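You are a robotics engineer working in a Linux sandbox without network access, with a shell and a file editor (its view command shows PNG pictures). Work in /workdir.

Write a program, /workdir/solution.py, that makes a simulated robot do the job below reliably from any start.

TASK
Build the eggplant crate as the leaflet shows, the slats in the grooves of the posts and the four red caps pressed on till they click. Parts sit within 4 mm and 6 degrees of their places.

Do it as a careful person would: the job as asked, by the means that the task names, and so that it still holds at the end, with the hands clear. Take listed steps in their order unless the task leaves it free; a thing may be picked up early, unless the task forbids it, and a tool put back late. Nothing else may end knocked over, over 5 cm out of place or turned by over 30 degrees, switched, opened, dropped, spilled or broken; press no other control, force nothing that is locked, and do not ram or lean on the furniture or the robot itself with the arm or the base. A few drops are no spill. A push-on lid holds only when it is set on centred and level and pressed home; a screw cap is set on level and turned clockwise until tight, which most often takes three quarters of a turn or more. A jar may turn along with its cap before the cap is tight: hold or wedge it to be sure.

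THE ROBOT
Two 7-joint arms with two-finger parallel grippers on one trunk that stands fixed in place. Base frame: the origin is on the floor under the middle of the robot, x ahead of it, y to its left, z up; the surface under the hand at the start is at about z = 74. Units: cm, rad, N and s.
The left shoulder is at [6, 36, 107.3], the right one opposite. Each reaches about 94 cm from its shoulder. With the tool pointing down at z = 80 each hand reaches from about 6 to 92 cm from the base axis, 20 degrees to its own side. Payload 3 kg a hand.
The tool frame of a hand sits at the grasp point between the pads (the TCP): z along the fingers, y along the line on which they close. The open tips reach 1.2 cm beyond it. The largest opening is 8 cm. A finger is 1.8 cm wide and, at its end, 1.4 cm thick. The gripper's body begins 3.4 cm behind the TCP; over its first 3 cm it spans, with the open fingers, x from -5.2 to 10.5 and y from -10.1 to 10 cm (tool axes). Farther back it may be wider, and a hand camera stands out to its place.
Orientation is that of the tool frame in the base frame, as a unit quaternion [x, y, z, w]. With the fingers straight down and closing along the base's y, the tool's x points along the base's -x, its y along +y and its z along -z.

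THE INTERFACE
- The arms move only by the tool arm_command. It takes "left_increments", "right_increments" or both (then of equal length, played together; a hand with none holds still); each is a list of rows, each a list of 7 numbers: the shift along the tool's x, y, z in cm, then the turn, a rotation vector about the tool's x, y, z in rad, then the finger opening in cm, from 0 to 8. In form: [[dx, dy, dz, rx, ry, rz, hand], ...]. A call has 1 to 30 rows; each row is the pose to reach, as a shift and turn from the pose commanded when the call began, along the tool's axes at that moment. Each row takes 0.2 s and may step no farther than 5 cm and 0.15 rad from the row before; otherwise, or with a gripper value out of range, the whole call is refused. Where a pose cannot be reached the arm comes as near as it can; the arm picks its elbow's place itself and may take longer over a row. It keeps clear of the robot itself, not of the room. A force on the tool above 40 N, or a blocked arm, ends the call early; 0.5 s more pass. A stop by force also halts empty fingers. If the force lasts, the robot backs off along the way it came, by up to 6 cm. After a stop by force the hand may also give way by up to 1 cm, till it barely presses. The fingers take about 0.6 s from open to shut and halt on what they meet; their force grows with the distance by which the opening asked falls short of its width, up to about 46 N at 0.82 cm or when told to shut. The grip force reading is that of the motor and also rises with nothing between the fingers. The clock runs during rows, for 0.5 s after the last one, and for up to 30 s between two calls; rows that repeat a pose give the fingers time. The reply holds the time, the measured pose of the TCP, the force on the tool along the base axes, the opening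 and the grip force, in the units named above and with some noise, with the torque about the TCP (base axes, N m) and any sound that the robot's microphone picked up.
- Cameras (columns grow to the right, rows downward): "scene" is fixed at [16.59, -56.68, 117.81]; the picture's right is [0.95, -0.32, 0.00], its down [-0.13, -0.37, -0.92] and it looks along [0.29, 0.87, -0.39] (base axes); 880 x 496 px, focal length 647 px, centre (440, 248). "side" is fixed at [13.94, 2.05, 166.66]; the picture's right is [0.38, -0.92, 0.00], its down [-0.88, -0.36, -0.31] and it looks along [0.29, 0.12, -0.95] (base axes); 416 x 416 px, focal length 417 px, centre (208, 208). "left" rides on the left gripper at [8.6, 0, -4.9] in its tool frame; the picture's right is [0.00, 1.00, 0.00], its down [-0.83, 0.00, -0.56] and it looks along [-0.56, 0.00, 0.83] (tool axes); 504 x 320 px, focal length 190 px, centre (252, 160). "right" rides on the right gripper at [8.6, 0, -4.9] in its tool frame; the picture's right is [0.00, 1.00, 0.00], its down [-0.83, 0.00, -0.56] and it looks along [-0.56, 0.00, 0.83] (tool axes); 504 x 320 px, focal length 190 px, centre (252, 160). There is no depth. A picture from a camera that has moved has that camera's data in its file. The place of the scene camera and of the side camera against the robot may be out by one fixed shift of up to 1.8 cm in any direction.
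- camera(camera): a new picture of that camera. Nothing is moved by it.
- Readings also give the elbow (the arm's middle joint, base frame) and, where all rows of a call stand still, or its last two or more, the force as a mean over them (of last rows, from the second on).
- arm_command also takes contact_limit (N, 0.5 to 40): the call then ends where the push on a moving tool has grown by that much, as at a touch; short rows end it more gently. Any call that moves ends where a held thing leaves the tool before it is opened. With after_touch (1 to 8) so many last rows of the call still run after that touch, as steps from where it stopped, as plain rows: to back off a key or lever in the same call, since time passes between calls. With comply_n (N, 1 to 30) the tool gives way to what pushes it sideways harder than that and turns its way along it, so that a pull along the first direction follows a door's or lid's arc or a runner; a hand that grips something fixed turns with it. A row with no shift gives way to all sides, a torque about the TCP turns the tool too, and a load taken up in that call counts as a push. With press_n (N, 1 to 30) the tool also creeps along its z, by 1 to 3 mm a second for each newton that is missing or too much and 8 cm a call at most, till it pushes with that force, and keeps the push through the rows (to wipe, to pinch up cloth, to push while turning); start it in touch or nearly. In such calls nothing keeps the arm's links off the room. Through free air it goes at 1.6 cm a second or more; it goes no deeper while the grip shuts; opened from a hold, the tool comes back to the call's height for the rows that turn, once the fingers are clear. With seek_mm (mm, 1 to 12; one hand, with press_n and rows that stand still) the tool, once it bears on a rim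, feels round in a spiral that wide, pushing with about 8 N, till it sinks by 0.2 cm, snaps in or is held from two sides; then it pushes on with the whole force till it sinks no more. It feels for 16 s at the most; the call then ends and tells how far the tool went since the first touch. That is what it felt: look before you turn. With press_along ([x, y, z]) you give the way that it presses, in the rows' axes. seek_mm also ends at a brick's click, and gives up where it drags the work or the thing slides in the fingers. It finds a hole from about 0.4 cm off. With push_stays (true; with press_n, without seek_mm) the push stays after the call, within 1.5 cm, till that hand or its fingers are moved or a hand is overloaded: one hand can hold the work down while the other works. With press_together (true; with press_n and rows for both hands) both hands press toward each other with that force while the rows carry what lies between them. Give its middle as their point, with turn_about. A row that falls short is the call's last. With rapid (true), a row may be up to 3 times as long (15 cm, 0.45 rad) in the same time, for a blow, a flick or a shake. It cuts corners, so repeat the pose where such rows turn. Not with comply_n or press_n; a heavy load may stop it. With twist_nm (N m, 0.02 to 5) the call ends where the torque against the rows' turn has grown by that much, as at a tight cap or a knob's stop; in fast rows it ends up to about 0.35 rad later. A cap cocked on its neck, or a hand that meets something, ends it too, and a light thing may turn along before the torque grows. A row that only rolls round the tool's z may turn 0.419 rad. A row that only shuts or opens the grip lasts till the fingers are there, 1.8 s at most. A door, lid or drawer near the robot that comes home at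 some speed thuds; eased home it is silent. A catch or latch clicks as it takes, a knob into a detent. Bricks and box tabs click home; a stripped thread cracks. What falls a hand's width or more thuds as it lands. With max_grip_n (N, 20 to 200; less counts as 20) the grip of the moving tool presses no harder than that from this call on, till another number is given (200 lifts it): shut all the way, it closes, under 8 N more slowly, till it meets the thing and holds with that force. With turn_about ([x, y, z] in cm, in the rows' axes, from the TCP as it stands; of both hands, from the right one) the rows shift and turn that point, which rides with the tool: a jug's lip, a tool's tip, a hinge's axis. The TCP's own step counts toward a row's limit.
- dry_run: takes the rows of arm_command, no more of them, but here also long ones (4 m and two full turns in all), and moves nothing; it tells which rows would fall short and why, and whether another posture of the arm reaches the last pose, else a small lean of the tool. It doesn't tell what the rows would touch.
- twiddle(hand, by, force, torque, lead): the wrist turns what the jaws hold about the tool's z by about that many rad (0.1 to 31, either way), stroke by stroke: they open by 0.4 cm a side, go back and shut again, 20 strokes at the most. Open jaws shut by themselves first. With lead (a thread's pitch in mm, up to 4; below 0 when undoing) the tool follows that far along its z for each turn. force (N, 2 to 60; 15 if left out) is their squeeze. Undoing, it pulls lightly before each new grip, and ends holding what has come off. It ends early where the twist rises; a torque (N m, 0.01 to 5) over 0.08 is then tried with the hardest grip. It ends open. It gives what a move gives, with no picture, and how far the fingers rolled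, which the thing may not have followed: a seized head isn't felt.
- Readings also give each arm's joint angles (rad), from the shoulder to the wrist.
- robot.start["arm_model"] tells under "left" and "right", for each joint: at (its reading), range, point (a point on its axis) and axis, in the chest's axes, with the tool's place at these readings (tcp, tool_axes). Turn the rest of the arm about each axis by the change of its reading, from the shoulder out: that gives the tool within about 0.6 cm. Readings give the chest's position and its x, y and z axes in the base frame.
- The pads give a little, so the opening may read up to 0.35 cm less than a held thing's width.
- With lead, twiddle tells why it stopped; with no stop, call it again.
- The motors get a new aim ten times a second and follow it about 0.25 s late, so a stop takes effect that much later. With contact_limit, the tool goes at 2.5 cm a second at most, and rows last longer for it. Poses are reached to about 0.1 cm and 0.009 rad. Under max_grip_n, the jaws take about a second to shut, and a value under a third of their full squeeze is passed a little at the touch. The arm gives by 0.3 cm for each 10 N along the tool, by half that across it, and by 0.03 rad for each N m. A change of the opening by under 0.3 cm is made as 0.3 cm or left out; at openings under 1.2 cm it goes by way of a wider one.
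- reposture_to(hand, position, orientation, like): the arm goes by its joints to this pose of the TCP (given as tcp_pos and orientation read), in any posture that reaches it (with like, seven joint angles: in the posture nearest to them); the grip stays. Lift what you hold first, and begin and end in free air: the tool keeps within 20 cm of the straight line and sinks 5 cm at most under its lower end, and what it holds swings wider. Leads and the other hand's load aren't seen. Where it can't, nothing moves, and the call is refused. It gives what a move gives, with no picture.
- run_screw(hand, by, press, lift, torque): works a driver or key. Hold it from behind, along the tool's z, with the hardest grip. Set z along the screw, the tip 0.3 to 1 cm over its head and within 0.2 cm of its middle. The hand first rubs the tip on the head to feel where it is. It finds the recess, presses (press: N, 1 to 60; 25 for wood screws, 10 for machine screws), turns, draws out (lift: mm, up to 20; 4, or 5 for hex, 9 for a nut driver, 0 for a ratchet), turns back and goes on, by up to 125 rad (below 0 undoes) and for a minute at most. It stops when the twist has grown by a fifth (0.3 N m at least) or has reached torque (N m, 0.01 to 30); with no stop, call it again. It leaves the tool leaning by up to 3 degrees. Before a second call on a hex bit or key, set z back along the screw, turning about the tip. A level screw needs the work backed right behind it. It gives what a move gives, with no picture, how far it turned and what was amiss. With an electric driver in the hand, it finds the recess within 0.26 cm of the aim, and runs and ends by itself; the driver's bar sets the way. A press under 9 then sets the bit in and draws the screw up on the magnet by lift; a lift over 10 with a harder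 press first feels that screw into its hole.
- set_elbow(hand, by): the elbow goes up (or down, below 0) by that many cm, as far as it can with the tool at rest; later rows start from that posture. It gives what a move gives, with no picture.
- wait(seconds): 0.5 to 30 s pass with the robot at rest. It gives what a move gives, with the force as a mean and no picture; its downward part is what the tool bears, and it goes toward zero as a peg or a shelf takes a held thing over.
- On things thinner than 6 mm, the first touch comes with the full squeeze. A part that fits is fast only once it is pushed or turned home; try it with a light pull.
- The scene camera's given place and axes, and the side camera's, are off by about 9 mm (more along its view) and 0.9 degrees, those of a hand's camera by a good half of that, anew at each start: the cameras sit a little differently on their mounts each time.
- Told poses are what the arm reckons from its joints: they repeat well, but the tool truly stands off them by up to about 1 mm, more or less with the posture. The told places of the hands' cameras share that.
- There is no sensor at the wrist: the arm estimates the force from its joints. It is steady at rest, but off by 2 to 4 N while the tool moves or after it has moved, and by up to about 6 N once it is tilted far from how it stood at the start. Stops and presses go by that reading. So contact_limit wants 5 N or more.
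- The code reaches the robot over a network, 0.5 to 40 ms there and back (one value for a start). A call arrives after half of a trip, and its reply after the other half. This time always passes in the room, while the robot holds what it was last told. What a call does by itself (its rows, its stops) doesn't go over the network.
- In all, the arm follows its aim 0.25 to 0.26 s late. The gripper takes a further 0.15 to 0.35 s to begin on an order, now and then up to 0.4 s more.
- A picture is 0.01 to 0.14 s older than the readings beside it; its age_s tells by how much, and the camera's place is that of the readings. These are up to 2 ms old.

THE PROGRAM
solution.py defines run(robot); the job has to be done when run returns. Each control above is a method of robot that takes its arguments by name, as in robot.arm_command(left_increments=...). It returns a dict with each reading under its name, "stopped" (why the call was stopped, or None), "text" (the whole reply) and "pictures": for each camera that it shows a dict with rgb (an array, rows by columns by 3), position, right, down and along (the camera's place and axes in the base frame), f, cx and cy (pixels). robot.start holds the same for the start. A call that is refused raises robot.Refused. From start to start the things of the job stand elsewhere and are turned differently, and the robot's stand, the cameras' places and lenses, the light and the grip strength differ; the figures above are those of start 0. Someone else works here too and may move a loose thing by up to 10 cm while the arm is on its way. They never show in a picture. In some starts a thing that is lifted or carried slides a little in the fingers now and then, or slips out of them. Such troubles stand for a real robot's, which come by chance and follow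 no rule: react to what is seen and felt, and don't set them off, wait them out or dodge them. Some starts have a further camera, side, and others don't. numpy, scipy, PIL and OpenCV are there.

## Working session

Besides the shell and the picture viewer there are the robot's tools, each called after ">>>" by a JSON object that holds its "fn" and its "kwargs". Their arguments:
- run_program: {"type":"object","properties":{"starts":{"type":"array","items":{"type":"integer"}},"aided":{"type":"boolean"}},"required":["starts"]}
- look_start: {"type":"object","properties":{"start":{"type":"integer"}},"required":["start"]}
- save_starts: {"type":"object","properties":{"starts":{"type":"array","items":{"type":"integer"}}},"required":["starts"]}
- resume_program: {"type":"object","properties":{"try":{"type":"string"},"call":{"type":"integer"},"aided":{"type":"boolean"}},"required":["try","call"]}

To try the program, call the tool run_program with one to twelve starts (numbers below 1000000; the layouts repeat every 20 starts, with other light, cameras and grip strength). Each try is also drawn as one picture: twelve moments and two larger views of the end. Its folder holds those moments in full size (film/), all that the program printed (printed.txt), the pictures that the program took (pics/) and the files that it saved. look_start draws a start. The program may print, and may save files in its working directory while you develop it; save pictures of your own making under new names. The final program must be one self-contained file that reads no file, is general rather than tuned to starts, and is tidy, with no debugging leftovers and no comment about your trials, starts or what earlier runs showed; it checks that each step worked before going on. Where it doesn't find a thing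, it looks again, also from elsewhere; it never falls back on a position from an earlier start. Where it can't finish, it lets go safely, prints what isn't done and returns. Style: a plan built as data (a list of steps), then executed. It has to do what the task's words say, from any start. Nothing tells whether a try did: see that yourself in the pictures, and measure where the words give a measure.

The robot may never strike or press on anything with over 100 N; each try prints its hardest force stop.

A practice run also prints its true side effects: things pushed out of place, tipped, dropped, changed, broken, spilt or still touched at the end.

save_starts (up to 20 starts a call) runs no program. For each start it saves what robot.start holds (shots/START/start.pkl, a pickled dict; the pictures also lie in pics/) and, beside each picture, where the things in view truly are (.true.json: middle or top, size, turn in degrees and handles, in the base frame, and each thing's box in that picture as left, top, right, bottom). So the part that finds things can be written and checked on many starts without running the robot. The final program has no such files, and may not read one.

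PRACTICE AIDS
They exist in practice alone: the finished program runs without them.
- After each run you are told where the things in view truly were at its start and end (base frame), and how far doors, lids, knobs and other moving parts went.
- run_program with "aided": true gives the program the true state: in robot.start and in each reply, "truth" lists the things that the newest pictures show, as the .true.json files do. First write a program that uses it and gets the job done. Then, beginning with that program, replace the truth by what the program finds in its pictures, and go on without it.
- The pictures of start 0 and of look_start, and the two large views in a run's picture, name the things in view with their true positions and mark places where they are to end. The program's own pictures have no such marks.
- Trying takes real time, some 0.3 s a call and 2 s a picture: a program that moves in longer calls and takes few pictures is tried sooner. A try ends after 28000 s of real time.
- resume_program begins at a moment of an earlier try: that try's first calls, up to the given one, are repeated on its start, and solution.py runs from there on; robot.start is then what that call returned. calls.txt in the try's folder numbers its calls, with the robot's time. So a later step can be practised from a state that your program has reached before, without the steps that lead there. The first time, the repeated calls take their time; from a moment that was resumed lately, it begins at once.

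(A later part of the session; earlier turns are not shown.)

View /workdir/v/a.png

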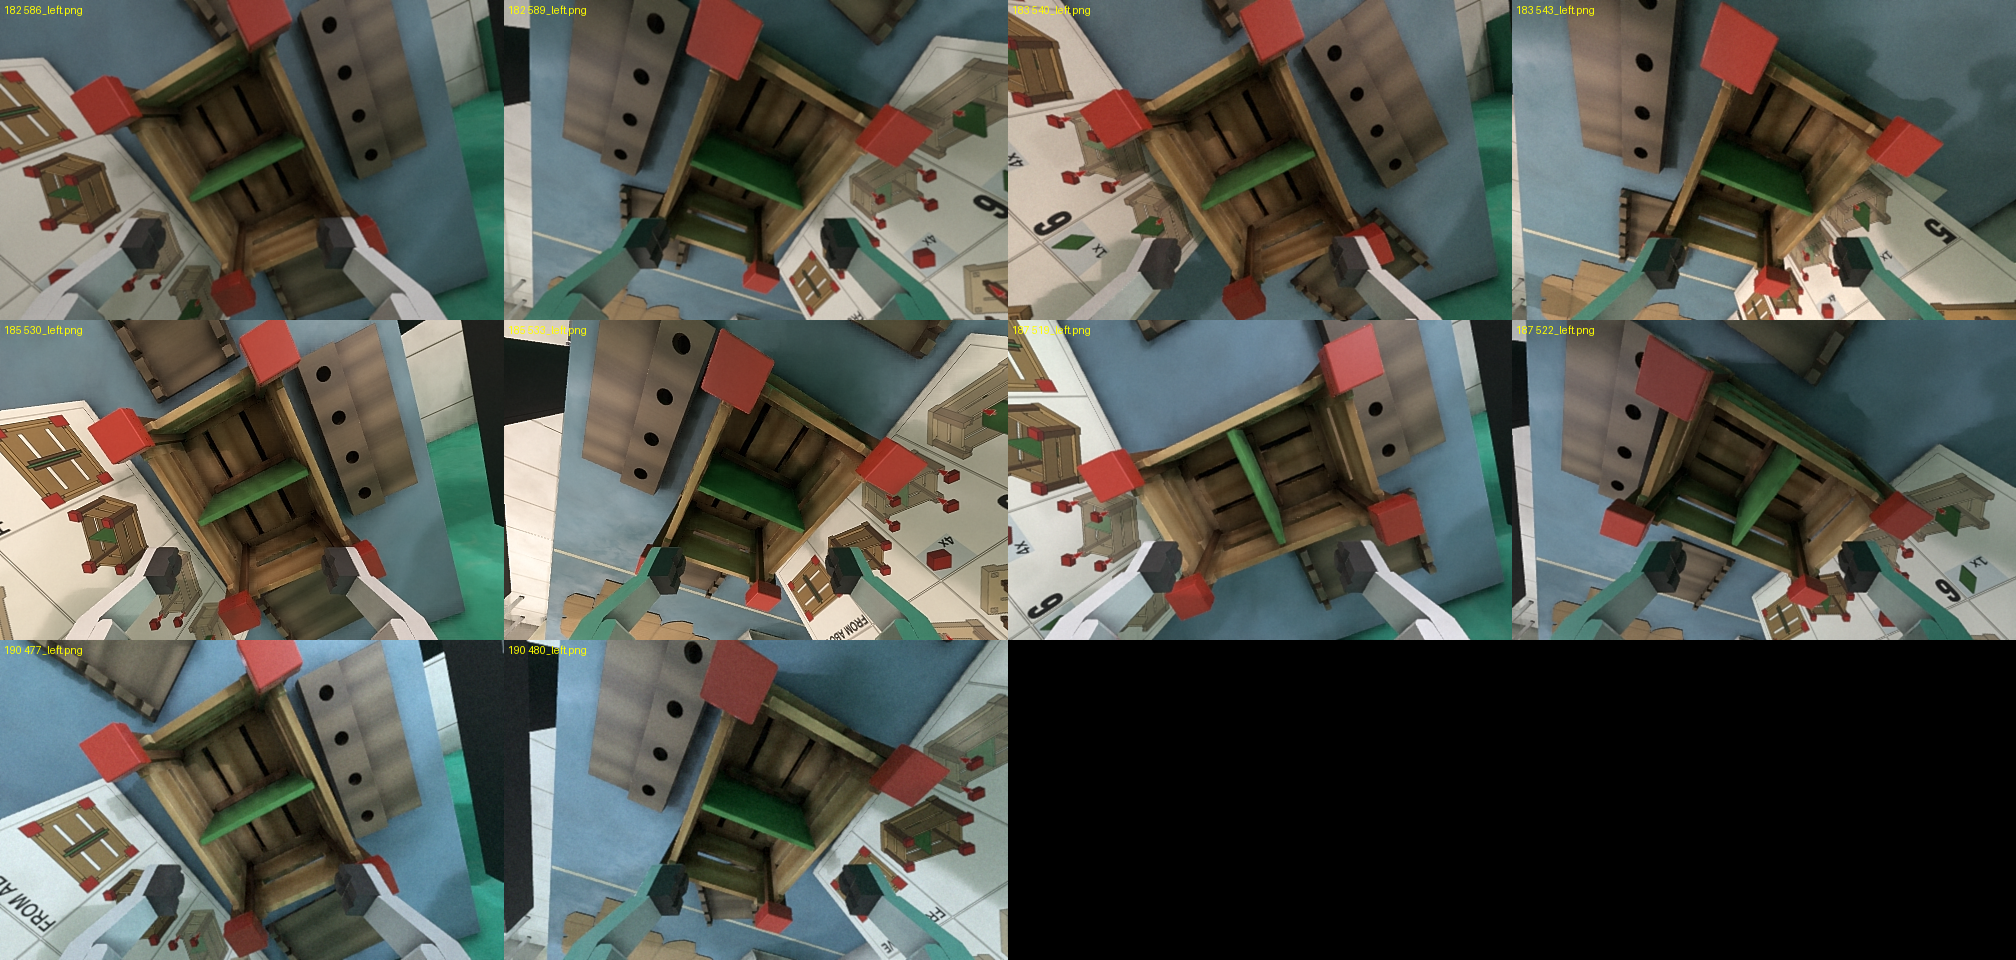

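View /workdir/runs/056_start193/film.png

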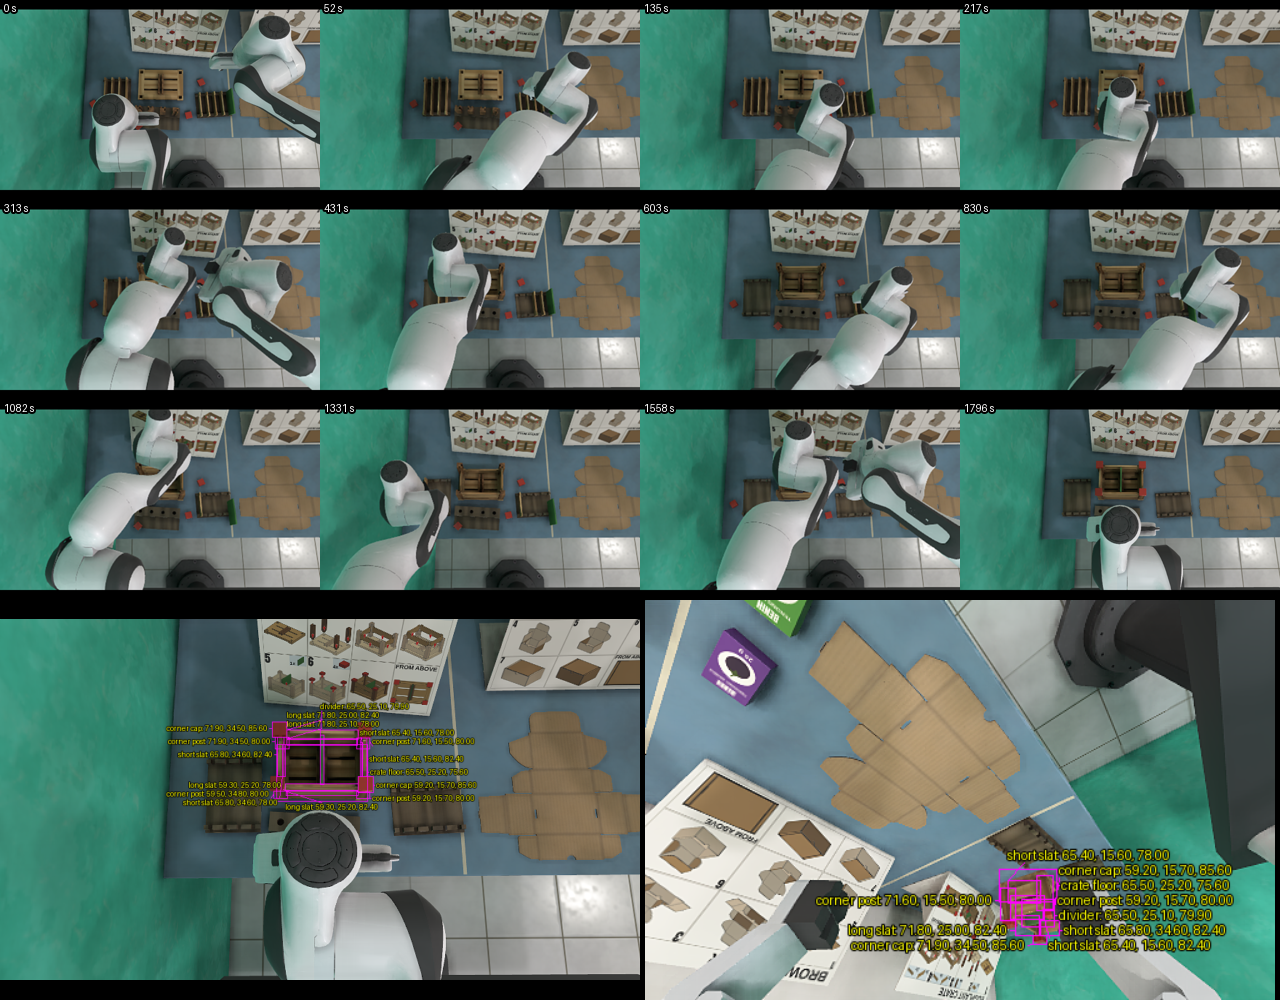

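```bash
cd /workdir && cat parts/g_job.py
```

```text
# ------------------------------------------------------------------ knowing what is where

IN_RACK = (0.2, 0.2, 0.03, 0.02, 0.02, 0.05)
IN_SOCKET = (0.06, 0.06, 0.01, 0.005, 0.005, 0.04)
AS_GRIPPED = (0.5, 0.05, 0.5, 0.005, 0.012, 0.01)
IN_HAND = (0.5, 0.05, 0.5, 0.005, 0.1, 0.01)
IN_HAND_ROUGHLY = (0.5, 0.2, 0.5, 0.2, 0.1, 0.1)
ON_TABLE = (1.0, 1.0, 0.02, 0.005, 0.005, 0.2)
LOOSE = (0.5, 0.5, 0.5, 0.15, 0.15, 0.15)
FREE = (0.3, 0.3, 0.3, 0.05, 0.05, 0.05)
STILL = (0.1, 0.1, 0.1, 0.01, 0.01, 0.01)

PARKED = tool_pose(42, -42, 106, 50, -10)
HIGH_UP = [tool_pose(44, 18, 110, 0, 20), tool_pose(60, 18, 110, 0, 15)]
HOVER = 2.2                             # a load is measured this far over where it first meets its seat
ALL_ROUND = ((0, 10), (65, 20), (-60, 5), (-120, 10), (-180, 25))


class Scene:
    """The two arms, and what they have seen."""

    def __init__(self, robot):
        self.wall = np.array([0, 1.0, 52.0])        # its normal, and how far it is from the origin
        self.left, self.right = Arm(robot, 'left', self.wall), Arm(robot, 'right', self.wall)
        self.left.other, self.right.other = self.right, self.left
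        self.fixtures = {}          # floor, racks and leaflet by kind
        self.parts = []
        self.base = {}              # part -> the floor or rack that it stands in
        self.homes = {}             # slat rack -> where it stood at first
        self.seated = {}            # seat's name -> part
        self.edge = 45.0            # the x at which the table begins
        self.asides = itertools.cycle((0, -1, 1))       # a look that is repeated is taken from elsewhere
        self.level = TABLE          # the height that the hands keep above, higher while parts may lie anywhere
        self.surveyed = False
        self.unsure = False         # whether things may have moved since they were last looked at
        self.doubted = []           # posts that did not show in their sockets

    def things(self, without=()):
        return [thing for thing in [*self.fixtures.values(), *self.parts] if thing not in without]

    def relief(self, *without):
        vice = [self.right.hand] if self.right.load else []
        return Relief(self.things((*without, self.left.load)) + vice, self.wall, self.level)

    def with_contents(self, thing):
        return [thing] + [part for part in self.parts if self.base.get(part) is thing]

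    def with_riders(self, rack):
        """A rack with all that stands in it or lies on it."""
        half, loose = rack.shape.corners[:, :2].max(0), [part for part in self.parts if part not in self.base and part is not self.right.load]
        return self.with_contents(rack) + [part for part in loose if (abs(apply(inv(rack.pose), part.middle)[:2]) < half).all()]

    def missing(self):
        return [kind for kind, (count, _) in KIT.items() for _ in range(count - sum(part.kind == kind for part in self.parts))]

    def in_crate(self, part):
        return (abs(apply(inv(self.fixtures['floor'].pose) @ part.pose, part.shape.points)[:, :2]) < (10.7, 7.4)).all(1).any()

    def on_table(self, points):
        """Whether something with these points lies safely on the free part of the table."""
        return points[:, 0].mean() > self.edge + 3 and 0 < (self.wall[2] - points[:, :2] @ self.wall[:2]).min() < WORK_WIDTH

    def astray(self, part):
        """Whether a part is anywhere but in a rack, in its seat or, if it is a cap, upright beside the crate."""
        return part not in self.base and (part.kind != 'cap' or lean_of(part.pose) > 10 or self.in_crate(part))

    def seat_pose(self, seat):
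        """Where the seat is now: slats and caps go by the posts as these truly stand."""
        pose = self.fixtures[seat.base].pose @ seat.pose if seat.base else seat.pose
        posts = [self.seated[name].pose for name in seat.posts if name in self.seated]
        if len(posts) == 1 and seat.kind == 'cap':
            return posts[0] @ shift(z=POST_HEIGHT - CAP_DEPTH)
        if len(posts) == 2:
            a, b = (apply(inv(pose) @ post, (0, 0, POST_HEIGHT)) for post in posts)
            return pose @ upright(*(a + b)[:2] / 2, 0, np.degrees(np.arctan((b - a)[1] / (b - a)[0])))
        return pose

    def upon(self, seat):
        """The filled seats whose parts are held by the part in this seat, or lie on it."""
        later = [other for other in SEATS[SEATS.index(seat) + 1:] if other.name in self.seated and other.posts]
        return [other for other in later if seat.name in other.posts or set(other.posts) <= set(seat.posts)]

    def resting_on(self, part):
        return [self.seated[other.name] for seat in SEATS if self.seated.get(seat.name) is part for other in self.upon(seat)]

    def pinned(self, part):
        """Whether a part can't have left its seat: it is a cap that has clicked, or another part keeps it there."""
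        return (part.kind == 'cap' and part in self.seated.values()) or (self.resting_on(part) and part not in self.doubted)

    def is_open(self, seat):
        return seat.name not in self.seated and set(seat.posts) <= set(self.seated)

    def sits_in(self, part, seat):
        middle = shift(*part.shape.middle)
        gaps = [apart(self.seat_pose(seat) @ stance @ twirl @ middle, part.pose @ middle) for stance in seat.stances for twirl in seat.turns]
        near = any(distance < 0.35 and angle < 5.5 for distance, angle in gaps)
        return part.kind == seat.kind and near and not (seat in SEATS and is_askew(part))

    # ---- looking

    def view_of(self, arm, point, distance, yaw, pitch):
        """A picture of the point from about this far and this way round, or None if the hand can't get there."""
        relief, axes = self.relief(), tool_pose(0, 0, 0, yaw, pitch)
        goal = shift(*(point - apply(axes @ MOUNT, (0, 0, distance)))) @ axes
        hand, inward = arm.outline(8), unit(np.array([50, 20 * arm.sign]) - goal[:2, 3])
        for way in range(0, 15, 2):
            pose = shift(*way * inward) @ goal
            pose = raised(pose, max(relief.rise(apply(pose, hand), 2.5) + 2.5, 0))
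            if arm.ease(pose) > 0.2 and relief.wall_gap(apply(pose, hand)) > 2.5 and arm.get_to(pose, relief, 8):
                return arm.look()
        return None

    def views_of(self, arm, point, distance, angles=ALL_ROUND, aside=0):
        return [view for view in [self.view_of(arm, point, distance, yaw + 20 * aside, pitch) for yaw, pitch in angles] if view]

    def watch(self):
        """Brings the right hand's camera to where it sees the left hand's load from the side."""
        arm, relief, load = self.right, self.relief(), self.left.load
        options = []
        for yaw, distance in itertools.product(range(0, 111, 10), (22, 25, 28, 31, 35)):
            axes = tool_pose(0, 0, 0, yaw, -35)
            pose = shift(*(load.middle - 1.5 * UP - apply(axes @ MOUNT, (0, 0, distance)))) @ axes
            options.append((distance / (abs(axes[:3, 0] @ self.left.pose[:3, 1]) + 0.3) + 0.05 * abs(yaw - 70), pose))
        with suppress(Trouble):
            for _, pose in sorted(options, key=lambda option: option[0]) if not arm.load else ():
                roomy = arm.ease(pose) > 0.2 and relief.rise(apply(pose, arm.outline(8)), 1.5) < -2
                if roomy and arm.gap_to_other([raised(pose, z) for z in (0, 5, 10)], 8) > 3 and arm.get_to(pose, relief, 8, berth=2.5):
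                    return

    def best_of(self, views, things, poses, play, reaches=(3, 2), far=0, pivot=None):
        """Fits things as one body, starting with the first at each of the poses; keeps the fit that the views bear out best."""
        pivot = shift(*things[0].shape.middle * (play in (LOOSE, FREE, STILL))) if pivot is None else pivot
        group, tried = Group(things, play, things[0].pose @ pivot), []
        for pose in poses:
            group.move_to(pose @ pivot)
            group.origin = group.pivot
            fit(views, [group], self.things(), reaches, far=far)
            share, length = support(views, things, self.things(), creases=True)
            share *= play != LOOSE or things[0].kind not in KIT or self.could_lie(things[0])
            tried.append(((share - 0.6) * length if share > 0.6 else share - 1, share, group.pivot))
        _, share, pose = max(tried, key=lambda result: result[0])
        group.move_to(pose)
        return share

    def refine(self, views, part):
        """Measures a part in its rack; a post may face any of four ways."""
        turns = QUARTERS if part.kind == 'post' else (0,)
        return self.best_of(views, [part], [part.pose @ turn('z', angle) for angle in turns], IN_RACK)

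    def locate(self, views, fixture):
        """Measures the floor or a rack with what stands in it, and tries round about if it isn't where it was thought to be."""
        things, pose = self.with_contents(fixture), fixture.pose
        share = self.best_of(views, things, [pose], STANDING, (4, 4, 3, 2), 8)
        for enough, steps, yaw_step in ((0.72, (0,), 3), (0.68, (0, -1.5, 1.5), 8), (0.45, range(-9, 10, 3), 8)):
            if share < enough:
                poses = [shift(x, y) @ pose @ turn('z', yaw) for x in steps for y in steps for yaw in (0, -yaw_step, yaw_step)]
                share = self.best_of(views, things, [fixture.pose] + poses, STANDING, (4, 3, 2), 12)

    def locate_leaflet(self, views):
        """Measures the leaflet, whose printed frame and long lower edge are easily mistaken."""
        leaflet = self.fixtures['leaflet']
        for across, along, yaws in (((0,), range(-18, 19, 2), (0,)), ((0, -0.8, 0.8), (0, -0.8, 0.8), (0, -2.5, 2.5))):
            poses = [leaflet.pose @ shift(x, y) @ turn('z', yaw) for x in across for y in along for yaw in yaws]
            share = self.best_of(views, [leaflet], poses, STANDING, (6, 4, 3, 2))
        if share < 0.55:
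            raise Trouble('the leaflet cannot be made out')

    def track(self, views, fixture):
        things = self.with_contents(fixture)
        fit(views, [Group(things, STANDING)], self.things(), (4, 3, 2), far=8)
        if support(views, things, self.things())[0] < (0.5 if fixture.kind in RACKS else 0.72):
            self.locate(views, fixture)
        if support(views, things, self.things())[0] < 0.5:
            raise Trouble(f'the {fixture.kind} is not where it was')

    def stands_flat(self, fixture):
        """Whether a look shows that the floor or a rack still stands on the table."""
        things, before = self.with_contents(fixture), fixture.pose
        share = self.best_of([self.left.look()], things, [before], LOOSE, (6, 4, 3, 2), 10)
        risen = apply(fixture.pose, fixture.shape.corners)[:, 2].max() - apply(before, fixture.shape.corners)[:, 2].max()
        Group(things, RIGID).move_to(before)
        return share > 0.55 and risen < 0.8

    def side_view(self, fixture):
        """A picture from the right hand, with its camera's place set by the fixture."""
        view = self.right.look()
        view.lens = copy.copy(view.lens)
        fit([view], [Group(self.with_contents(fixture), RIGID)], self.things(), (4, 3, 2), view.lens, 6)
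        return view

    def measure_posts(self, views, posts):
        """Measures posts in their sockets, and checks that they are there: a slat that jams can draw one out."""
        fit(views, [Group([post], IN_SOCKET) for post in posts], self.things(), (2, 2))
        self.doubted = [post for post in posts for share, length in [support(views, [post], self.things())] if share < 0.52 and length > 60]
        if self.doubted:
            raise Trouble('a post does not show in its socket')

    def measure_load(self, own, side, firm):
        """Measures how the load sits in the fingers, from the hand's own view and from the side."""
        arm = self.left
        part, pivot, play = arm.load, inv(arm.hold), IN_HAND if firm else IN_HAND_ROUGHLY
        if self.best_of([own, side], [part], [part.pose], AS_GRIPPED if firm else play, (3, 2), 0, pivot) < 0.8:
            slides = [turn(axis, angle) for axis in ('y' if firm else 'xy') for angle in (0, *range(-51, 52, 6))]
            slides += [shift(x, 0, z) for x in (-0.6, 0, 0.6) for z in (-0.6, 0, 0.6)]
            first = part.pose
            self.best_of([own, side], [part], [own.tool @ slide @ arm.hold for slide in slides], play, (4, 3, 2), 8, pivot)
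            self.best_of([own, side], [part], [first, part.pose], AS_GRIPPED if firm else play, (3, 2), 0, pivot)
        arm.hold = inv(own.tool) @ part.pose

    # ---- the first look round

    def survey(self):
        if self.surveyed:
            return
        self.right.go(PARKED)
        self.right.trail, self.parts, self.base, views, aside = [], [], {}, [], next(self.asides)
        for pose in HIGH_UP:
            self.left.go(shift(y=7 * aside) @ pose, opening=8)
            views.append(self.left.look())
        balance(views)
        likely = self.find_fixtures(views)
        floor = self.fixtures['floor']
        views += self.views_of(self.left, floor.pose[:3, 3], 22, ((0, 0), (70, 25), (-90, 0), (-180, 25), (-135, 0), (-45, 30)))
        for kind in RACKS:
            views += self.views_of(self.left, self.fixtures[kind].pose[:3, 3], 24, [(-20, 15)])
        if calibrate(views, [Group([floor], STANDING)], self.things()) < 0.7:
            raise Trouble('the floor cannot be made out')
        for kind in RACKS:
            rack, *parts = self.with_contents(self.fixtures[kind])
            self.best_of(views, [rack, *parts], likely[kind], STANDING, (4, 4, 3, 2), 8)
            self.locate(views, rack)
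            if np.mean([self.refine(views, part) for part in parts]) < 0.7:
                raise Trouble(f'the {kind} cannot be made out')
        self.locate_leaflet(views)
        overhead = Overhead(views)
        self.wall[:], self.edge = overhead.wall(self.fixtures['long rack'].pose[1, 3] + 5), overhead.near_edge()
        self.homes = {self.fixtures[kind]: self.fixtures[kind].pose for kind in ('long rack', 'short rack')}
        for cap in self.unknown_caps(views):
            self.settle(views, cap)
            self.parts.append(cap)
        self.calibrate_right()
        self.surveyed = True

    def calibrate_right(self):
        rack = self.fixtures['short rack']
        self.left.travel(tool_pose(42, 34, 104), self.relief())
        views = self.views_of(self.right, rack.pose[:3, 3], 24, ((0, 0), (130, 20), (70, -20)))
        groups = [Group(self.with_contents(self.fixtures[kind]), RIGID) for kind in ('short rack', 'floor')]
        calibrate(views, groups, self.things())
        self.right.retrace()

    def find_fixtures(self, views):
        """Finds floor, racks and leaflet roughly. Gives for each the likeliest poses."""
        overhead, likely = Overhead(views), {}
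        free = np.ones(overhead.grid.shape[:2], bool)
        for kind, look in LOOKS.items():
            allowed = free
            if kind == 'leaflet':
                way = overhead.grid - self.fixtures['floor'].pose[:2, 3]
< truncated lines 262-642 >
...)
        right.go(seat.tool @ shift(z=-12))
        self.measure_load(left.look(), right.look(), self.firm)
        left.go(left.true_to(seat.pose @ twirl @ inv(left.hold)), 1.0)
        right.go(seat.tool @ shift(z=-4), 2.0, opening=2.6)
        if not right.go(right.true_to(seat.tool), 0.5, contact_limit=8):
            raise Trouble(f'the right hand met the {part.kind}')
        right.grip(0)
        if abs(right.width - 0.7) > 0.3:
            right.grip(2.6)
            raise Trouble(f'the right hand missed the {part.kind}')
        right.load, right.hold = part, inv(seat.tool) @ seat.pose @ twirl
        self.let_go()
        right.go(VICE)

    def bring(self, choice):
        """Carries out a choice. False if there is none."""
        if not choice.part:
            return False
        if not self.left.load:
            self.take(choice.part, choice.grip)
        try:
            (self.hand_over if isinstance(choice.seat, Vice) else self.set_in)(choice.seat, choice.twirl)
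        finally:
            if self.left.load:
                self.misses.append(self.seat_pose(choice.seat) @ choice.twirl @ choice.grip.tool)
        return True

    # ---- making room

    def slide(self, thing, goals):
        """Slides a rack over the table, or the divider along its slot, to the first of the goals for which the hand has room."""
        arm, moved = self.left, self.with_riders(thing) if thing.kind in RACKS else [thing]
        here, there = self.relief(*[thing][thing.kind in RACKS:]), self.relief(*moved)

        def cost(grip, pose, relief):
            return tightness(relief, apply(pose @ grip.tool, hand_skin(grip.opening))) + strain(arm, pose @ grip.tool, 10)

        def passes(grip, goal):
            return all(tightness(there, apply(T, hand_skin(grip.width))) < np.inf for T in line(thing.pose @ grip.tool, goal @ grip.tool, 1.0))

        grips = [(grip.cost + cost(grip, thing.pose, here) + self.failed_before(thing.pose @ grip.tool), grip) for grip in GRIPS[thing.kind]]
        grips = [(first, grip) for first, grip in grips if first < np.inf]
        for goal in goals if grips else ():
            options = sorted(((first + cost(grip, goal, there), grip) for first, grip in grips), key=lambda option: option[0])
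            grip = next((grip for total, grip in options if total < np.inf and passes(grip, goal)), None)
            if grip:
                step = inv(thing.pose) @ goal
                hold = self.grasp(thing, grip)
                arm.go(arm.true_to(thing.pose @ step @ inv(hold)), 0.4, contact_limit=15)
                Group(moved, RIGID).move_to(arm.pose @ hold)
                self.unsure |= moved != self.with_contents(thing)
                self.let_go()
                self.track([arm.look()], self.base.get(thing, thing))
                return True
        return False

    def shift_divider(self, parts, seat, limit):
        """Slides the divider half out of its slot, for it stands in the hand's way to the short slats."""
        rack = self.fixtures['short rack']
        for divider in [part for part in self.with_contents(rack) if part.kind == 'divider' and seat.kind == 'short slat']:
            start, relief, options = divider.pose, self.relief(rack, divider), []
            for x in (-4.6, 4.6):
                divider.pose = start @ shift(*(inv(start) @ rack.pose @ (x, 0, 0, 1))[:1])
                if relief.rise(apply(divider.pose, divider.shape.points), 0.5) < 0:
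                    costs = [self.choose([part], [seat]).cost for part in parts]
                    options += [(np.minimum(costs, 20).sum(), divider.pose)] * int(min(costs) < limit - 1)
            divider.pose = start
            return self.slide(divider, [goal for _, goal in sorted(options, key=lambda option: option[0])])
        return False

    def rack_goals(self, rack, *without):
        """The poses to which a rack can slide, the nearest first."""
        relief, foot, options = self.relief(*self.with_riders(rack), *without), rack.shape.points + 0.2 * UP, []
        for x, y, yaw in itertools.product(range(-6, 7, 2), range(-7, 8), (0, -10, 10, -20, 20)):
            way = [shift(k * x, k * y) @ rack.pose @ turn('z', k * yaw) for k in (0.35, 0.7, 1)]
            if all(relief.rise(points, 0.5) < 0 < relief.wall_gap(points) - 0.5 and self.on_table(points) for points in (apply(T, foot) for T in way)):
                options.append((np.hypot(x, y) + 0.12 * abs(yaw), way[-1]))
        return [goal for _, goal in sorted(options, key=lambda option: option[0])]

    def pull_away(self, part):
        """Slides a slat rack away from a part that lies near it or, if the part lies on it, from what bars the way there."""
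        outline = cKDTree(apply(part.pose, part.shape.points)[:, :2])
        for rack in self.homes:
            def gap(pose):
                return min(outline.query(apply(pose, rack.shape.points)[:, :2])[0].min(), 7)
            if part in self.with_riders(rack):
                return self.shift_rack(rack, {part: loose_grips(part, Relief(self.with_riders(rack), self.wall))[:30]})
            goals = [goal for goal in self.rack_goals(rack, part) if gap(goal) > gap(rack.pose) + 2] if gap(rack.pose) < 5 else []
            if self.slide(rack, sorted(goals, key=lambda goal: -gap(goal))):
                self.unsure = True
                return True
        return False

    def shift_rack(self, rack, grips):
        """Slides the rack a little, to where the hand has room to take more of some parts on it. grips: those for each part."""
        relief = self.relief(*self.with_riders(rack))

        def within_reach(goal):
            def roomy(part, grip):
                tool = goal @ inv(rack.pose) @ part.pose @ grip.approach
                return tightness(relief, apply(tool, hand_skin(grip.opening))) == 0 and self.left.ease(tool) > 0.2
            return sum(any(roomy(part, grip) for grip in grips[part]) for part in grips)

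        goals, now = self.rack_goals(rack), within_reach(rack.pose)
        counts = sorted({len(grips), now + 1}, reverse=True)
        return self.slide(rack, (goal for count in counts if count > now for goal in goals if within_reach(goal) >= count))

    def drag(self, part, margin, flat=True):
        """Drags a part under the fingertips, this far clear of other things, till there is room to take it: lying flat, or as it is."""
        arm, relief, alone, after = self.left, self.relief(part), Relief([part], self.wall), lying(part) if flat else part
        points, hand, yaw = apply(part.pose, part.shape.points), hand_skin(0), heading(part)
        grips = loose_grips(after, Relief([after], self.wall))
        takes = [grip for grip in grips if grip.firm][:40:3] if flat else grips[:300:5]

        @lru_cache(maxsize=None)
        def clear(x, y):
            there = points + (x, y, 0)
            return self.on_table(there + (3 * (x > 0.5), 0, 0)) and relief.rise(there, margin if np.hypot(x, y) > 3 else 0) < 0.25

        @lru_cache(maxsize=None)
        def roomy(x, y):
            there = shift(x, y) @ after.pose
            return (not flat or relief.rise(apply(there, part.shape.points), 0.5) < 0.1) and any(
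                arm.ease(there @ grip.approach) > 0.6 and tightness(relief, apply(there @ grip.approach, hand_skin(grip.opening + 1))) == 0
                for grip in takes)

        for headroom, touch in itertools.product((14, 6), touches(part, alone)) if shortest_way(yaw, clear, roomy) else ():
            def passable(x, y):
                return clear(x, y) and strain(arm, shift(x, y) @ touch, 6) + tightness(relief, apply(shift(x, y) @ touch, hand)) < np.inf
            free = strain(arm, touch, 6, headroom) + tightness(relief, apply(touch, hand)) + self.failed_before(touch) < np.inf
            way = free and shortest_way(yaw, passable, roomy)
            if way:
                self.misses.append(touch)
                arm.travel(raised(touch, 3), self.relief(), 0, onward=3)
                if not arm.go(raised(touch, -1.5), 0.4, contact_limit=7):
                    arm.move([T @ arm.aim for T in way], press_n=10, press_along=arm.downward)
                    part.pose = shift(*(arm.pose - touch)[:2, 3]) @ part.pose
                self.unsure = True
                return True
        return False

    def unbuild(self, stray):
        """Takes one of the parts of the crate that bar the hand's way to a stray part back to its rack."""
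        def within_reach(without):
            return any(strain(self.left, stray.pose @ grip.approach, 7, 14) < np.inf for grip in loose_grips(stray, self.relief(*without)))

        capped = [('post', *name[1:]) for name in self.seated if name[0] == 'cap']
        slatted = [post for seat in SEATS if seat.name in self.seated for post in seat.posts]
        removable = [self.seated[seat.name] for seat in SEATS if seat.name in self.seated and not set(seat.posts) & set(capped)
                     and not (seat.name in slatted and capped)]
        if within_reach([]) or not within_reach(removable):
            return False
        for part in list(removable):
            others = [other for other in removable if other is not part]
            removable = others if within_reach(others) else removable
        held = [seat for seat in SEATS if self.seated.get(seat.name) in removable][-1]
        part = self.seated[[held, *self.upon(held)][-1].name]
        return self.bring(self.choose([part], [seat for seat in self.spare_seats(part) if seat.base]))

    # ---- the steps

    def fetch(self, parts, seat):
        """Takes one of some awkwardly placed parts to the seat, back to its rack, or a step nearer to that."""
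        def seats(part):
            barred = any(self.astray(other) and self.in_crate(other) for other in self.parts if other is not part)
            return [seat] * (part.kind == seat.kind and not barred) + self.spare_seats(part)

        return any(self.bring(self.choose([part], seats(part), any_grip=True)) for part in parts)

    def free(self, part):
        """Does one thing toward making room to take a stray part."""
        return self.drag(part, 0.5) or self.unbuild(part) or self.pull_away(part) or self.drag(part, 0) or self.drag(part, 0, flat=False)

    def advance(self, seat):
        """Does one thing toward filling the seat: first of all it sees to the stray parts. False if nothing can be done."""
        strays = [part for part in self.parts if self.astray(part) and (part.kind != 'cap' or seat.kind == 'cap' or self.in_crate(part))]
        strays.sort(key=lambda part: (part.kind == 'post' and lean_of(part.pose) < 10, -part.middle[2]))
        if any(self.fetch([part], seat) or self.free(part) for part in strays):
            return True
        if any(self.in_crate(part) for part in strays):
            return False
        parts = [part for part in self.parts if part.kind == seat.kind and part not in self.seated.values() and not self.astray(part)]
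        choice = self.choose(parts, [seat])
        if choice.cost > 7 and parts and seat.kind.endswith('slat'):
            easy = dict.fromkeys(parts, [grip for grip in GRIPS[seat.kind] if grip.cost < 0.6])
            if self.shift_divider(parts, seat, choice.cost) or self.shift_rack(self.base[parts[0]], easy):
                return True
        return self.bring(choice) or self.fetch(parts, seat) or any(self.free(part) for part in parts if part not in self.base)

    def fit_part(self, seat):
        """Fills the seat, and before it any earlier one that has been emptied again."""
        if seat.name in self.seated:
            return
        for _ in range(14):
            if self.unsure and not self.right.load:
                self.take_stock()
            empty = [other for other in SEATS[:SEATS.index(seat) + 1] if other.name not in self.seated]
            if not empty:
                self.misses = []
                return
            if not self.advance(empty[0]):
                break
        self.misses = []
        raise Trouble(f'no {empty[0].kind} can be brought to its place')

    def restore_racks(self):
        for rack, home in self.homes.items():
            distance, angle = apart(rack.pose, home)
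            if distance > 2.5 or angle > 15:
                goals = [(np.dot(apart(goal, home), (1, 0.2)), goal) for goal in self.rack_goals(rack)]
                self.slide(rack, [goal for off, goal in sorted(goals, key=lambda option: option[0]) if off < distance + 0.2 * angle - 1])

    def check_divider(self):
        """Looks into the crate once more, for the divider may have tipped while the caps were pressed on."""
        floor, divider = self.fixtures['floor'], self.seated['divider', ]
        self.right.retrace()
        views = self.views_of(self.left, floor.middle + 3 * UP, 22, ALL_ROUND[:3])
        self.track(views, floor)
        if self.still_there(views, divider) < 0.55:
            self.note_loose(divider)
            raise Trouble('the divider does not stand upright')

    def clear_hands(self):
        self.right.retrace()
        self.left.travel(tool_pose(42, 25, 106), self.relief(), 8)

    def recover(self):
        """After a mishap: puts down what the left hand still holds, and looks at everything again."""
        arm, part = self.left, self.left.load
        if part:
            arm.go(raised(arm.aim, 3), 1.0)
            self.right.retrace()
            grip = Grip(inv(arm.hold), np.eye(4), arm.width, arm.width + 1.2, 0, self.firm)
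            seats = [seat for seat in self.spare_seats(part) if not (self.firm and isinstance(seat, Vice))]
            if not self.bring(self.destination(part, grip, seats, self.relief())):
                raise Trouble(f'there is no place to put the {part.kind}')
        if self.surveyed:
            self.take_stock()

    def give_up(self):
        """Sets down what the hands hold where they are, and tells what isn't done."""
        for arm in (self.left, self.right):
            with suppress(Trouble):
                if arm.load:
                    arm.go(raised(arm.aim, TABLE - arm.aim[2, 3]), 0.5, contact_limit=7)
                    arm.load = None
                    arm.grip(min(arm.width + 1.2, 8))
                    arm.go(raised(arm.aim, 12), 1.5)
        with suppress(Trouble):
            self.clear_hands()
        print('Not done:', ', '.join(seat.kind for seat in SEATS if seat.name not in self.seated) or 'clearing the hands')


def run(robot):
    job, mishaps, most_seated = Job(robot), 0, 0
    while mishaps < MAX_MISHAPS:
        try:
            if mishaps:
                job.recover()
            for name, *arguments in PLAN:
                getattr(job, name)(*arguments)
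            return
        except (Trouble, robot.Refused) as trouble:
            print('Mishap:', trouble)
            mishaps = 1 if len(job.seated) > most_seated else mishaps + 1
            most_seated = max(most_seated, len(job.seated))
    job.give_up()
```

```bash
cd /workdir && cat rawtile.py | head -40; awk '{print $1,$2,$4}' runs/056_start193/calls.txt | awk '$3=="camera"{printf "%s:%s ",$1,$2}' | head -c 3500
```

```text
"""rawtile.py RUN calls [crop] [zoom] [cols]: tiles a clean run's own pictures by call number"""
import sys,glob,os,cv2,numpy as np
d=glob.glob('runs/'+sys.argv[1]+'*')[0]
calls=[int(l.split()[0]) for l in open(d+'/calls.txt') if l.split() and l.split()[-1]=='camera']
files=sorted((f for f in glob.glob(d+'/pics/*.png') if not os.path.basename(f).startswith('000_')),key=lambda f:int(os.path.basename(f).split('_')[0]))
F=dict(zip(calls,files[-len(calls):]));ims=[]
crop=eval(sys.argv[3]) if len(sys.argv)>3 else None;z=float(sys.argv[4]) if len(sys.argv)>4 else 1.3;cols=int(sys.argv[5]) if len(sys.argv)>5 else 2
for k in map(int,sys.argv[2].split(',')):
    im=cv2.imread(F[k])
    if crop: im=im[crop[1]:crop[3],crop[0]:crop[2]]
    im=cv2.resize(im,None,fx=z,fy=z,interpolation=cv2.INTER_CUBIC);cv2.putText(im,str(k),(5,20),0,0.7,(0,255,255),2);ims.append(im)
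ims+=[ims[0]*0]*(-len(ims)%cols)
cv2.imwrite('v/a.png',np.vstack([np.hstack(ims[k:k+cols]) for k in range(0,len(ims),cols)]))
3:5.3 5:7.3 8:24.2 11:28.6 14:35.4 17:38.7 20:43.9 23:47.4 26:52.2 29:55.8 34:93.5 37:99.2 43:106.2 48:135.0 56:151.5 57:151.6 62:160.3 63:160.4 67:169.7 81:192.1 82:192.2 87:200.7 88:200.8 92:210.0 105:232.8 106:232.9 111:241.4 112:241.6 116:251.5 124:267.2 125:267.4 130:276.4 131:276.6 135:286.5 143:304.2 144:304.5 150:319.3 151:319.6 155:329.1 163:346.8 164:347.1 170:364.9 171:365.2 175:375.3 183:391.1 184:391.5 190:408.4 191:408.7 195:417.6 204:438.4 205:438.8 211:454.2 212:454.5 216:462.4 224:479.8 225:480.1 230:495.9 231:495.9 237:509.9 238:510.1 244:525.4 245:525.6 249:535.4 257:553.0 258:563.0 264:576.7 265:586.9 269:599.8 275:612.7 278:616.9 286:633.5 287:634.0 291:643.2 292:643.2 300:657.1 301:657.4 305:666.3 306:666.3 312:677.9 313:678.4 319:692.1 320:694.8 324:703.2 333:725.2 334:727.7 345:750.9 346:751.0 351:761.0 352:761.1 357:769.5 360:773.6 363:779.4 366:783.2 369:787.4 373:795.9 376:798.7 379:811.8 388:830.0 391:834.2 394:840.0 397:843.8 400:848.0 404:856.4 407:859.3 410:866.0 413:870.2 416:876.0 419:879.7 422:903.4 425:907.6 428:913.3 431:917.1 434:921.2 437:926.3 441:933.5 450:950.8 451:951.2 459:970.2 460:970.4 465:979.2 466:979.3 471:987.0 474:991.1 477:996.9 480:1000.6 483:1004.8 487:1013.2 490:1016.0 493:1023.6 496:1027.8 499:1033.6 502:1037.4 505:1060.0 508:1064.2 511:1069.9 514:1073.6 517:1081.6 520:1085.8 523:1091.5 526:1095.3 529:1102.1 532:1106.2 535:1112.0 538:1115.7 541:1122.3 544:1126.4 547:1132.2 550:1135.9 554:1144.7 557:1148.9 560:1154.6 563:1158.4 566:1164.2 569:1167.1 572:1195.0 575:1199.1 578:1204.8 584:1211.2 587:1219.2 590:1223.3 593:1229.1 596:1232.8 599:1239.4 602:1243.6 605:1249.4 608:1253.1 611:1259.8 614:1263.9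 617:1269.7 620:1273.4 623:1281.7 627:1288.9 632:1301.6 633:1301.7 638:1310.4 639:1310.5 644:1320.7 647:1324.9 650:1330.7 653:1334.4 656:1340.2 659:1343.1 662:1365.9 665:1370.1 668:1375.8 674:1382.1 677:1391.0 680:1395.1 683:1400.9 686:1404.7 689:1411.6 692:1415.7 695:1421.5 698:1425.3 704:1435.1 712:1452.9 713:1453.3 719:1468.1 720:1468.5 724:1477.8 733:1498.7 734:1499.1 740:1513.6 741:1514.1 747:1529.5 748:1529.9 752:1539.7 760:1558.2 761:1558.8 766:1571.1 767:1571.7 771:1581.0 779:1597.1 780:1597.6 786:1610.3 790:1618.8 799:1633.8 802:1637.9 805:1643.7 808:1647.5 811:1651.6 815:1659.9 818:1662.8 821:1684.8 827:1695.8 828:1696.2 834:1708.2 837:1713.1 843:1725.5 844:1725.9 850:1738.3 853:1744.0 861:1760.2 862:1760.6 868:1773.2 872:1780.9 875:1785.0 878:1790.8 
```

```bash
cd /workdir && sed -n 262,470p parts/g_job.py
```

```text
                allowed = (way[..., 0] > 5) & (way[..., 0] < 35) & (abs(way[..., 1]) < 25)
            likely[kind] = [pose for _, pose in overhead.search(look, allowed)]
            pose = likely[kind][0]
            self.fixtures[kind] = Thing(kind, pose)
            free = free & (np.linalg.norm(overhead.grid - pose[:2, 3], axis=2) > 10)
            for held, place in RACKS.get(kind, []):
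                self.parts.append(Thing(held, pose @ place))
                self.base[self.parts[-1]] = self.fixtures[kind]
        self.wall[:] = overhead.wall(self.fixtures['long rack'].pose[1, 3] + 5)
        return likely

    def unknown_caps(self, views):
        """Finds by their colour the caps, other than those known, that stand on the table or on the plate of the posts' rack."""
        leaflet = self.fixtures['leaflet']
        for view in views:
            _, _, stats, centres = cv2.connectedComponentsWithStats((colours(view)['red'] > 0.5).astype(np.uint8))
            for area, centre in zip(stats[1:, cv2.CC_STAT_AREA], centres[1:]):
                spot = view.on_level(centre, TABLE + 1.2)
                size = area * (apply(inv(view.pose), spot)[2] / view.focal) ** 2
                caps = [part for part in self.parts if part.kind == 'cap']
                known = view.covered(spot[None], [leaflet, *caps])[0] or any(np.linalg.norm(cap.middle - spot) < 2.6 for cap in caps)
                cap, poses = Thing('cap', np.eye(4)), [upright(*spot[:2], TABLE + 0.1, yaw) for yaw in (0, 30, 60)]
                if 4 < size < 30 and not known and self.best_of(views, [cap], poses, LOOSE, (8, 6, 4, 3, 2)) > 0.55:
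                    yield cap

    def settle(self, views, cap):
        """Sets a cap that stands nearly upright level on what is under it, unless the views speak against that."""
        if lean_of(cap.pose) < 12:
            leaning, share = cap.pose, support(views, [cap], self.things(), creases=True)[0]
            under = Relief(self.things([cap]), self.wall).rise(np.array([[*cap.pose[:2, 3], 0]]), 0)
            if self.best_of(views, [cap], [upright(*cap.pose[:2, 3], under, yaw_of(cap.pose))], STANDING) < share - 0.06 and lean_of(leaning) > 5:
                cap.pose = leaning

    # ---- looking again after a mishap

    def take_stock(self):
        """Checks that all is still where it was, and finds again what isn't."""
        arm, spot, aside = self.left, np.r_[self.left.pose[:2, 3], TABLE + 2], next(self.asides) if self.missing() else 0
        risen = arm.go(raised(arm.aim, np.clip(104 - arm.aim[2, 3], 0, 6)), 1.5)
        self.right.retrace()
        if not risen:
            self.level = TABLE
            arm.travel(HIGH_UP[0], self.relief())
        self.level = TABLE + 14
        views = self.views_of(arm, spot, 26)
        for pose in HIGH_UP[:0 if self.right.load else 2]:
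            arm.travel(pose, self.relief(), 8)
            views.append(arm.look())
        self.drop_absent(views)
        for fixture in [None, *(self.fixtures[kind] for kind in ('floor', *RACKS))]:
            if self.missing():
                more = self.views_of(arm, fixture.middle, 28, aside=aside) if fixture else []
                self.search(more + views[-2:] if more else views)
        self.level, found = TABLE, len(self.parts)
        for part in sorted(self.parts, key=lambda part: (part.kind != 'post', part.middle[2])):
            if self.astray(part) and part is not self.right.load:
                self.inspect(part)
        self.unsure = len(self.parts) < found

    def still_there(self, views, part):
        """How well the views bear out that a part is where it was."""
        before, middle, seated = part.pose, shift(*part.shape.middle), part in self.seated.values()
        leans = (0, -10, 10) if self.base.get(part) in self.homes else (0,)
        poses = leanings(part.kind, before) if seated else [before @ turn('x', lean) for lean in leans]
        share = self.best_of(views, [part], poses, FREE) * (not (seated and is_askew(part)))
        distance, angle = apart(before @ middle, part.pose @ middle)
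        part.pose = before
        return share * (distance < 0.35 and angle < 6 and not (part.kind == 'cap' and is_reversed(views, part, self.things())))

    def drop_absent(self, views):
        """Measures floor and racks anew, and forgets the parts that aren't where they were."""
        for kind in ('floor', *RACKS):
            self.locate(views, self.fixtures[kind])
        near_crate = []
        for part in sorted(self.parts, key=lambda part: -part.pose[2, 3]):
            if part is self.right.load or self.pinned(part):
                continue
            share, enough = self.still_there(views, part), 0.62
            if part in self.seated.values() and share < 0.7:
                near_crate = near_crate or self.views_of(self.left, self.fixtures['floor'].middle + 3 * UP, 25)
                share, enough = self.still_there(near_crate or views, part), 0.55
            if share < enough:
                self.forget(part)

    def note_seated(self, views, part, seat):
        self.base[part], in_crate = self.fixtures[seat.base], seat in SEATS
        if in_crate:
            self.seated[seat.name] = part
        pose = min((self.seat_pose(seat) @ twirl for twirl in seat.turns), key=lambda pose: apart(pose, part.pose)[1])
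        poses = [pose] if part.kind == 'post' else [self.seat_pose(seat) @ stance for stance in seat.stances]
        self.best_of(views, [part], poses, IN_SOCKET if in_crate else IN_RACK)

    def note_loose(self, part):
        loose = [part, *self.resting_on(part)]
        self.base = {other: base for other, base in self.base.items() if other not in loose}
        self.seated = {name: other for name, other in self.seated.items() if other not in loose}

    def forget(self, part):
        self.parts.remove(part)
        self.note_loose(part)

    def search(self, views):
        """Searches the views for the missing parts; if there are several, each once more with the others in their places."""
        wanted = [Thing(kind, np.eye(4)) for kind in self.missing()]
        for part in wanted * min(len(wanted), 2):
            poses = [part.pose] if part in self.parts else []
            self.parts = [other for other in self.parts if other is not part]
            poses += self.vacancies(part) + poses_along(edge_cloud(views, self.things(), KIT[part.kind][1]), part.kind, self.things())
            poses += [cap.pose for cap in self.unknown_caps(views)] if part.kind == 'cap' else []
            if poses and self.best_of(views, [part], poses, LOOSE, (4, 3, 2, 2)) > 0.55 and self.orient(views, part) > 0.68:
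                self.parts.append(part)
                if part.kind == 'cap':
                    self.settle(views, part)

    def vacancies(self, part, within=np.inf):
        """The poses of the empty seats in the crate that the part could be in, as far as they are this near to it."""
        seats = [seat for seat in SEATS if seat.kind == part.kind and self.is_open(seat)]
        poses = [pose for seat in seats for pose in leanings(part.kind, self.seat_pose(seat))]
        return [pose for pose in poses if np.linalg.norm(apply(pose, part.shape.middle) - part.middle) < within
                and overlap(part.shape, pose, self.things([part])) < 0.4]

    def orient(self, views, part):
        """Tries the ways in which a part could lie that look nearly the same. Gives how well the views bear it out."""
        share = self.best_of(views, [part], [part.pose @ twirl for twirl in MISTAKABLE[part.kind]], LOOSE, (3, 3, 2))
        if part.kind == 'cap' and is_reversed(views, part, self.things()):
            self.best_of(views, [part], [part.pose @ turns_of('cap', (0,), (180,))[0]], FREE)
        return share

    def could_lie(self, part):
        """Whether a part rests on something other than the leaflet, and doesn't reach into anything."""
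        gap = -depth_in(self.things([part, self.fixtures['leaflet']]), apply(part.pose, part.shape.points)).max()
        return gap < 1.0 and overlap(part.shape, part.pose, self.things([part])) < 0.4

    def inspect(self, part):
        """Measures a stray part from near by; it may turn out to have fallen into a seat."""
        views = self.views_of(self.left, part.middle, 19)
        self.best_of(views, [part], [part.pose] + self.vacancies(part, 2), LOOSE, (4, 3, 2), 6)
        if self.orient(views, part) < 0.62:
            self.forget(part)
            return
        for seat in SEATS + rack_seats(part.kind):
            if part.kind != 'cap' and self.is_open(seat) and self.sits_in(part, seat):
                self.note_seated(views, part, seat)


# ------------------------------------------------------------------ the job

Choice = namedtuple('Choice', 'cost part grip seat twirl', defaults=(np.inf, None, None, None, None))


class Job(Scene):
    def __init__(self, robot):
        super().__init__(robot)
        self.misses = []            # tool poses at which taking or setting has failed of late
        self.firm = True            # whether the left hand's load sits square in the fingers

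    # ---- choosing

    def failed_before(self, tool):
        """What speaks against a tool pose at or near which things have failed; after twice it isn't tried again."""
        times = sum(np.exp(-distance / 3 - angle / 15) for distance, angle in (apart(tool, T) for T in self.misses))
        return 8 * times if times < 1.5 else np.inf

    def destination(self, part, grip, seats, relief, limit=np.inf):
        """The best of the seats for a part that is held in this way."""
        best, yaw, corners = Choice(limit), coordinates(part.pose @ grip.tool)[3], hand_shape(round(grip.width + 1.2, 1)).corners
        for seat in [seat for seat in seats if seat.cost < limit and (grip.firm or not seat.base)]:
            pose = self.seat_pose(seat)
            for twirl in seat.turns:
                put = pose @ twirl @ grip.tool
                possible = seat.cost < best.cost and (corners @ put[2, :3]).min() + put[2, 3] + seat.may_fall > TABLE + 0.2
                cost = seat.cost + strain(self.left, put, seat.entry + HOVER) + self.failed_before(put) if possible else np.inf
                if cost < best.cost:
                    cost += abs(wrap(coordinates(put)[3] - yaw)) / 180 + seat.release(relief, put, grip.width + 1.2)[0]
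                if cost < best.cost:
                    best = Choice(cost, part, grip, seat, twirl)
        return best

    def choose(self, parts, seats, any_grip=False):
        """The best way to take one of the parts and bring it to one of the seats."""
        best = Choice()
        for part in parts:
            relief = self.relief(part)
            burden = 10 * relief.buries(part)
            for grip in loose_grips(part, self.relief()) if any_grip else GRIPS[part.kind]:
                if burden + grip.cost >= best.cost:
                    break
                take = part.pose @ grip.approach
                cost, held = burden + grip.cost + tightness(relief, apply(take, hand_skin(grip.opening))), take @ inv(grip.tool)
                if part in self.base and lean_of(held) > 7.5:
                    cost += tightness(relief, apply(righted(held) @ grip.tool, hand_skin(grip.width))) / 3 if lean_of(held) < 13 else np.inf
                if cost < best.cost and part.shape.depth(apply(grip.tool, BODY_SKIN)).max() < -0.4:
                    cost += strain(self.left, take, 7, 14) + self.failed_before(take)
                    choice = self.destination(part, grip, seats, relief, best.cost - cost) if cost < best.cost else Choice()
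                    if choice.part:
                        best = choice._replace(cost=cost + choice.cost)
        return best

    def spare_seats(self, part):
        """Where a part can be put for the time being."""
        relief, seats = self.relief(part), []
        for seat in rack_seats(part.kind):
            points = apply(self.seat_pose(seat), part.shape.points)
            if self.relief(part, self.fixtures[seat.base]).rise(points, 0.5) < 0 and not (part in self.base and self.sits_in(part, seat)):
                seats.append(seat)
        if part.kind in ('long slat', 'short slat', 'divider') and not self.right.load:
            seats += [Vice(part.kind, roll) for roll in (-90, -60, -120, -30)]
        for spot in [*relief.free_spots(part.shape.radius + 0.5, self.edge)] or relief.free_spots(3, self.edge, 6):
            for seat in table_seats(part.kind, spot):
```

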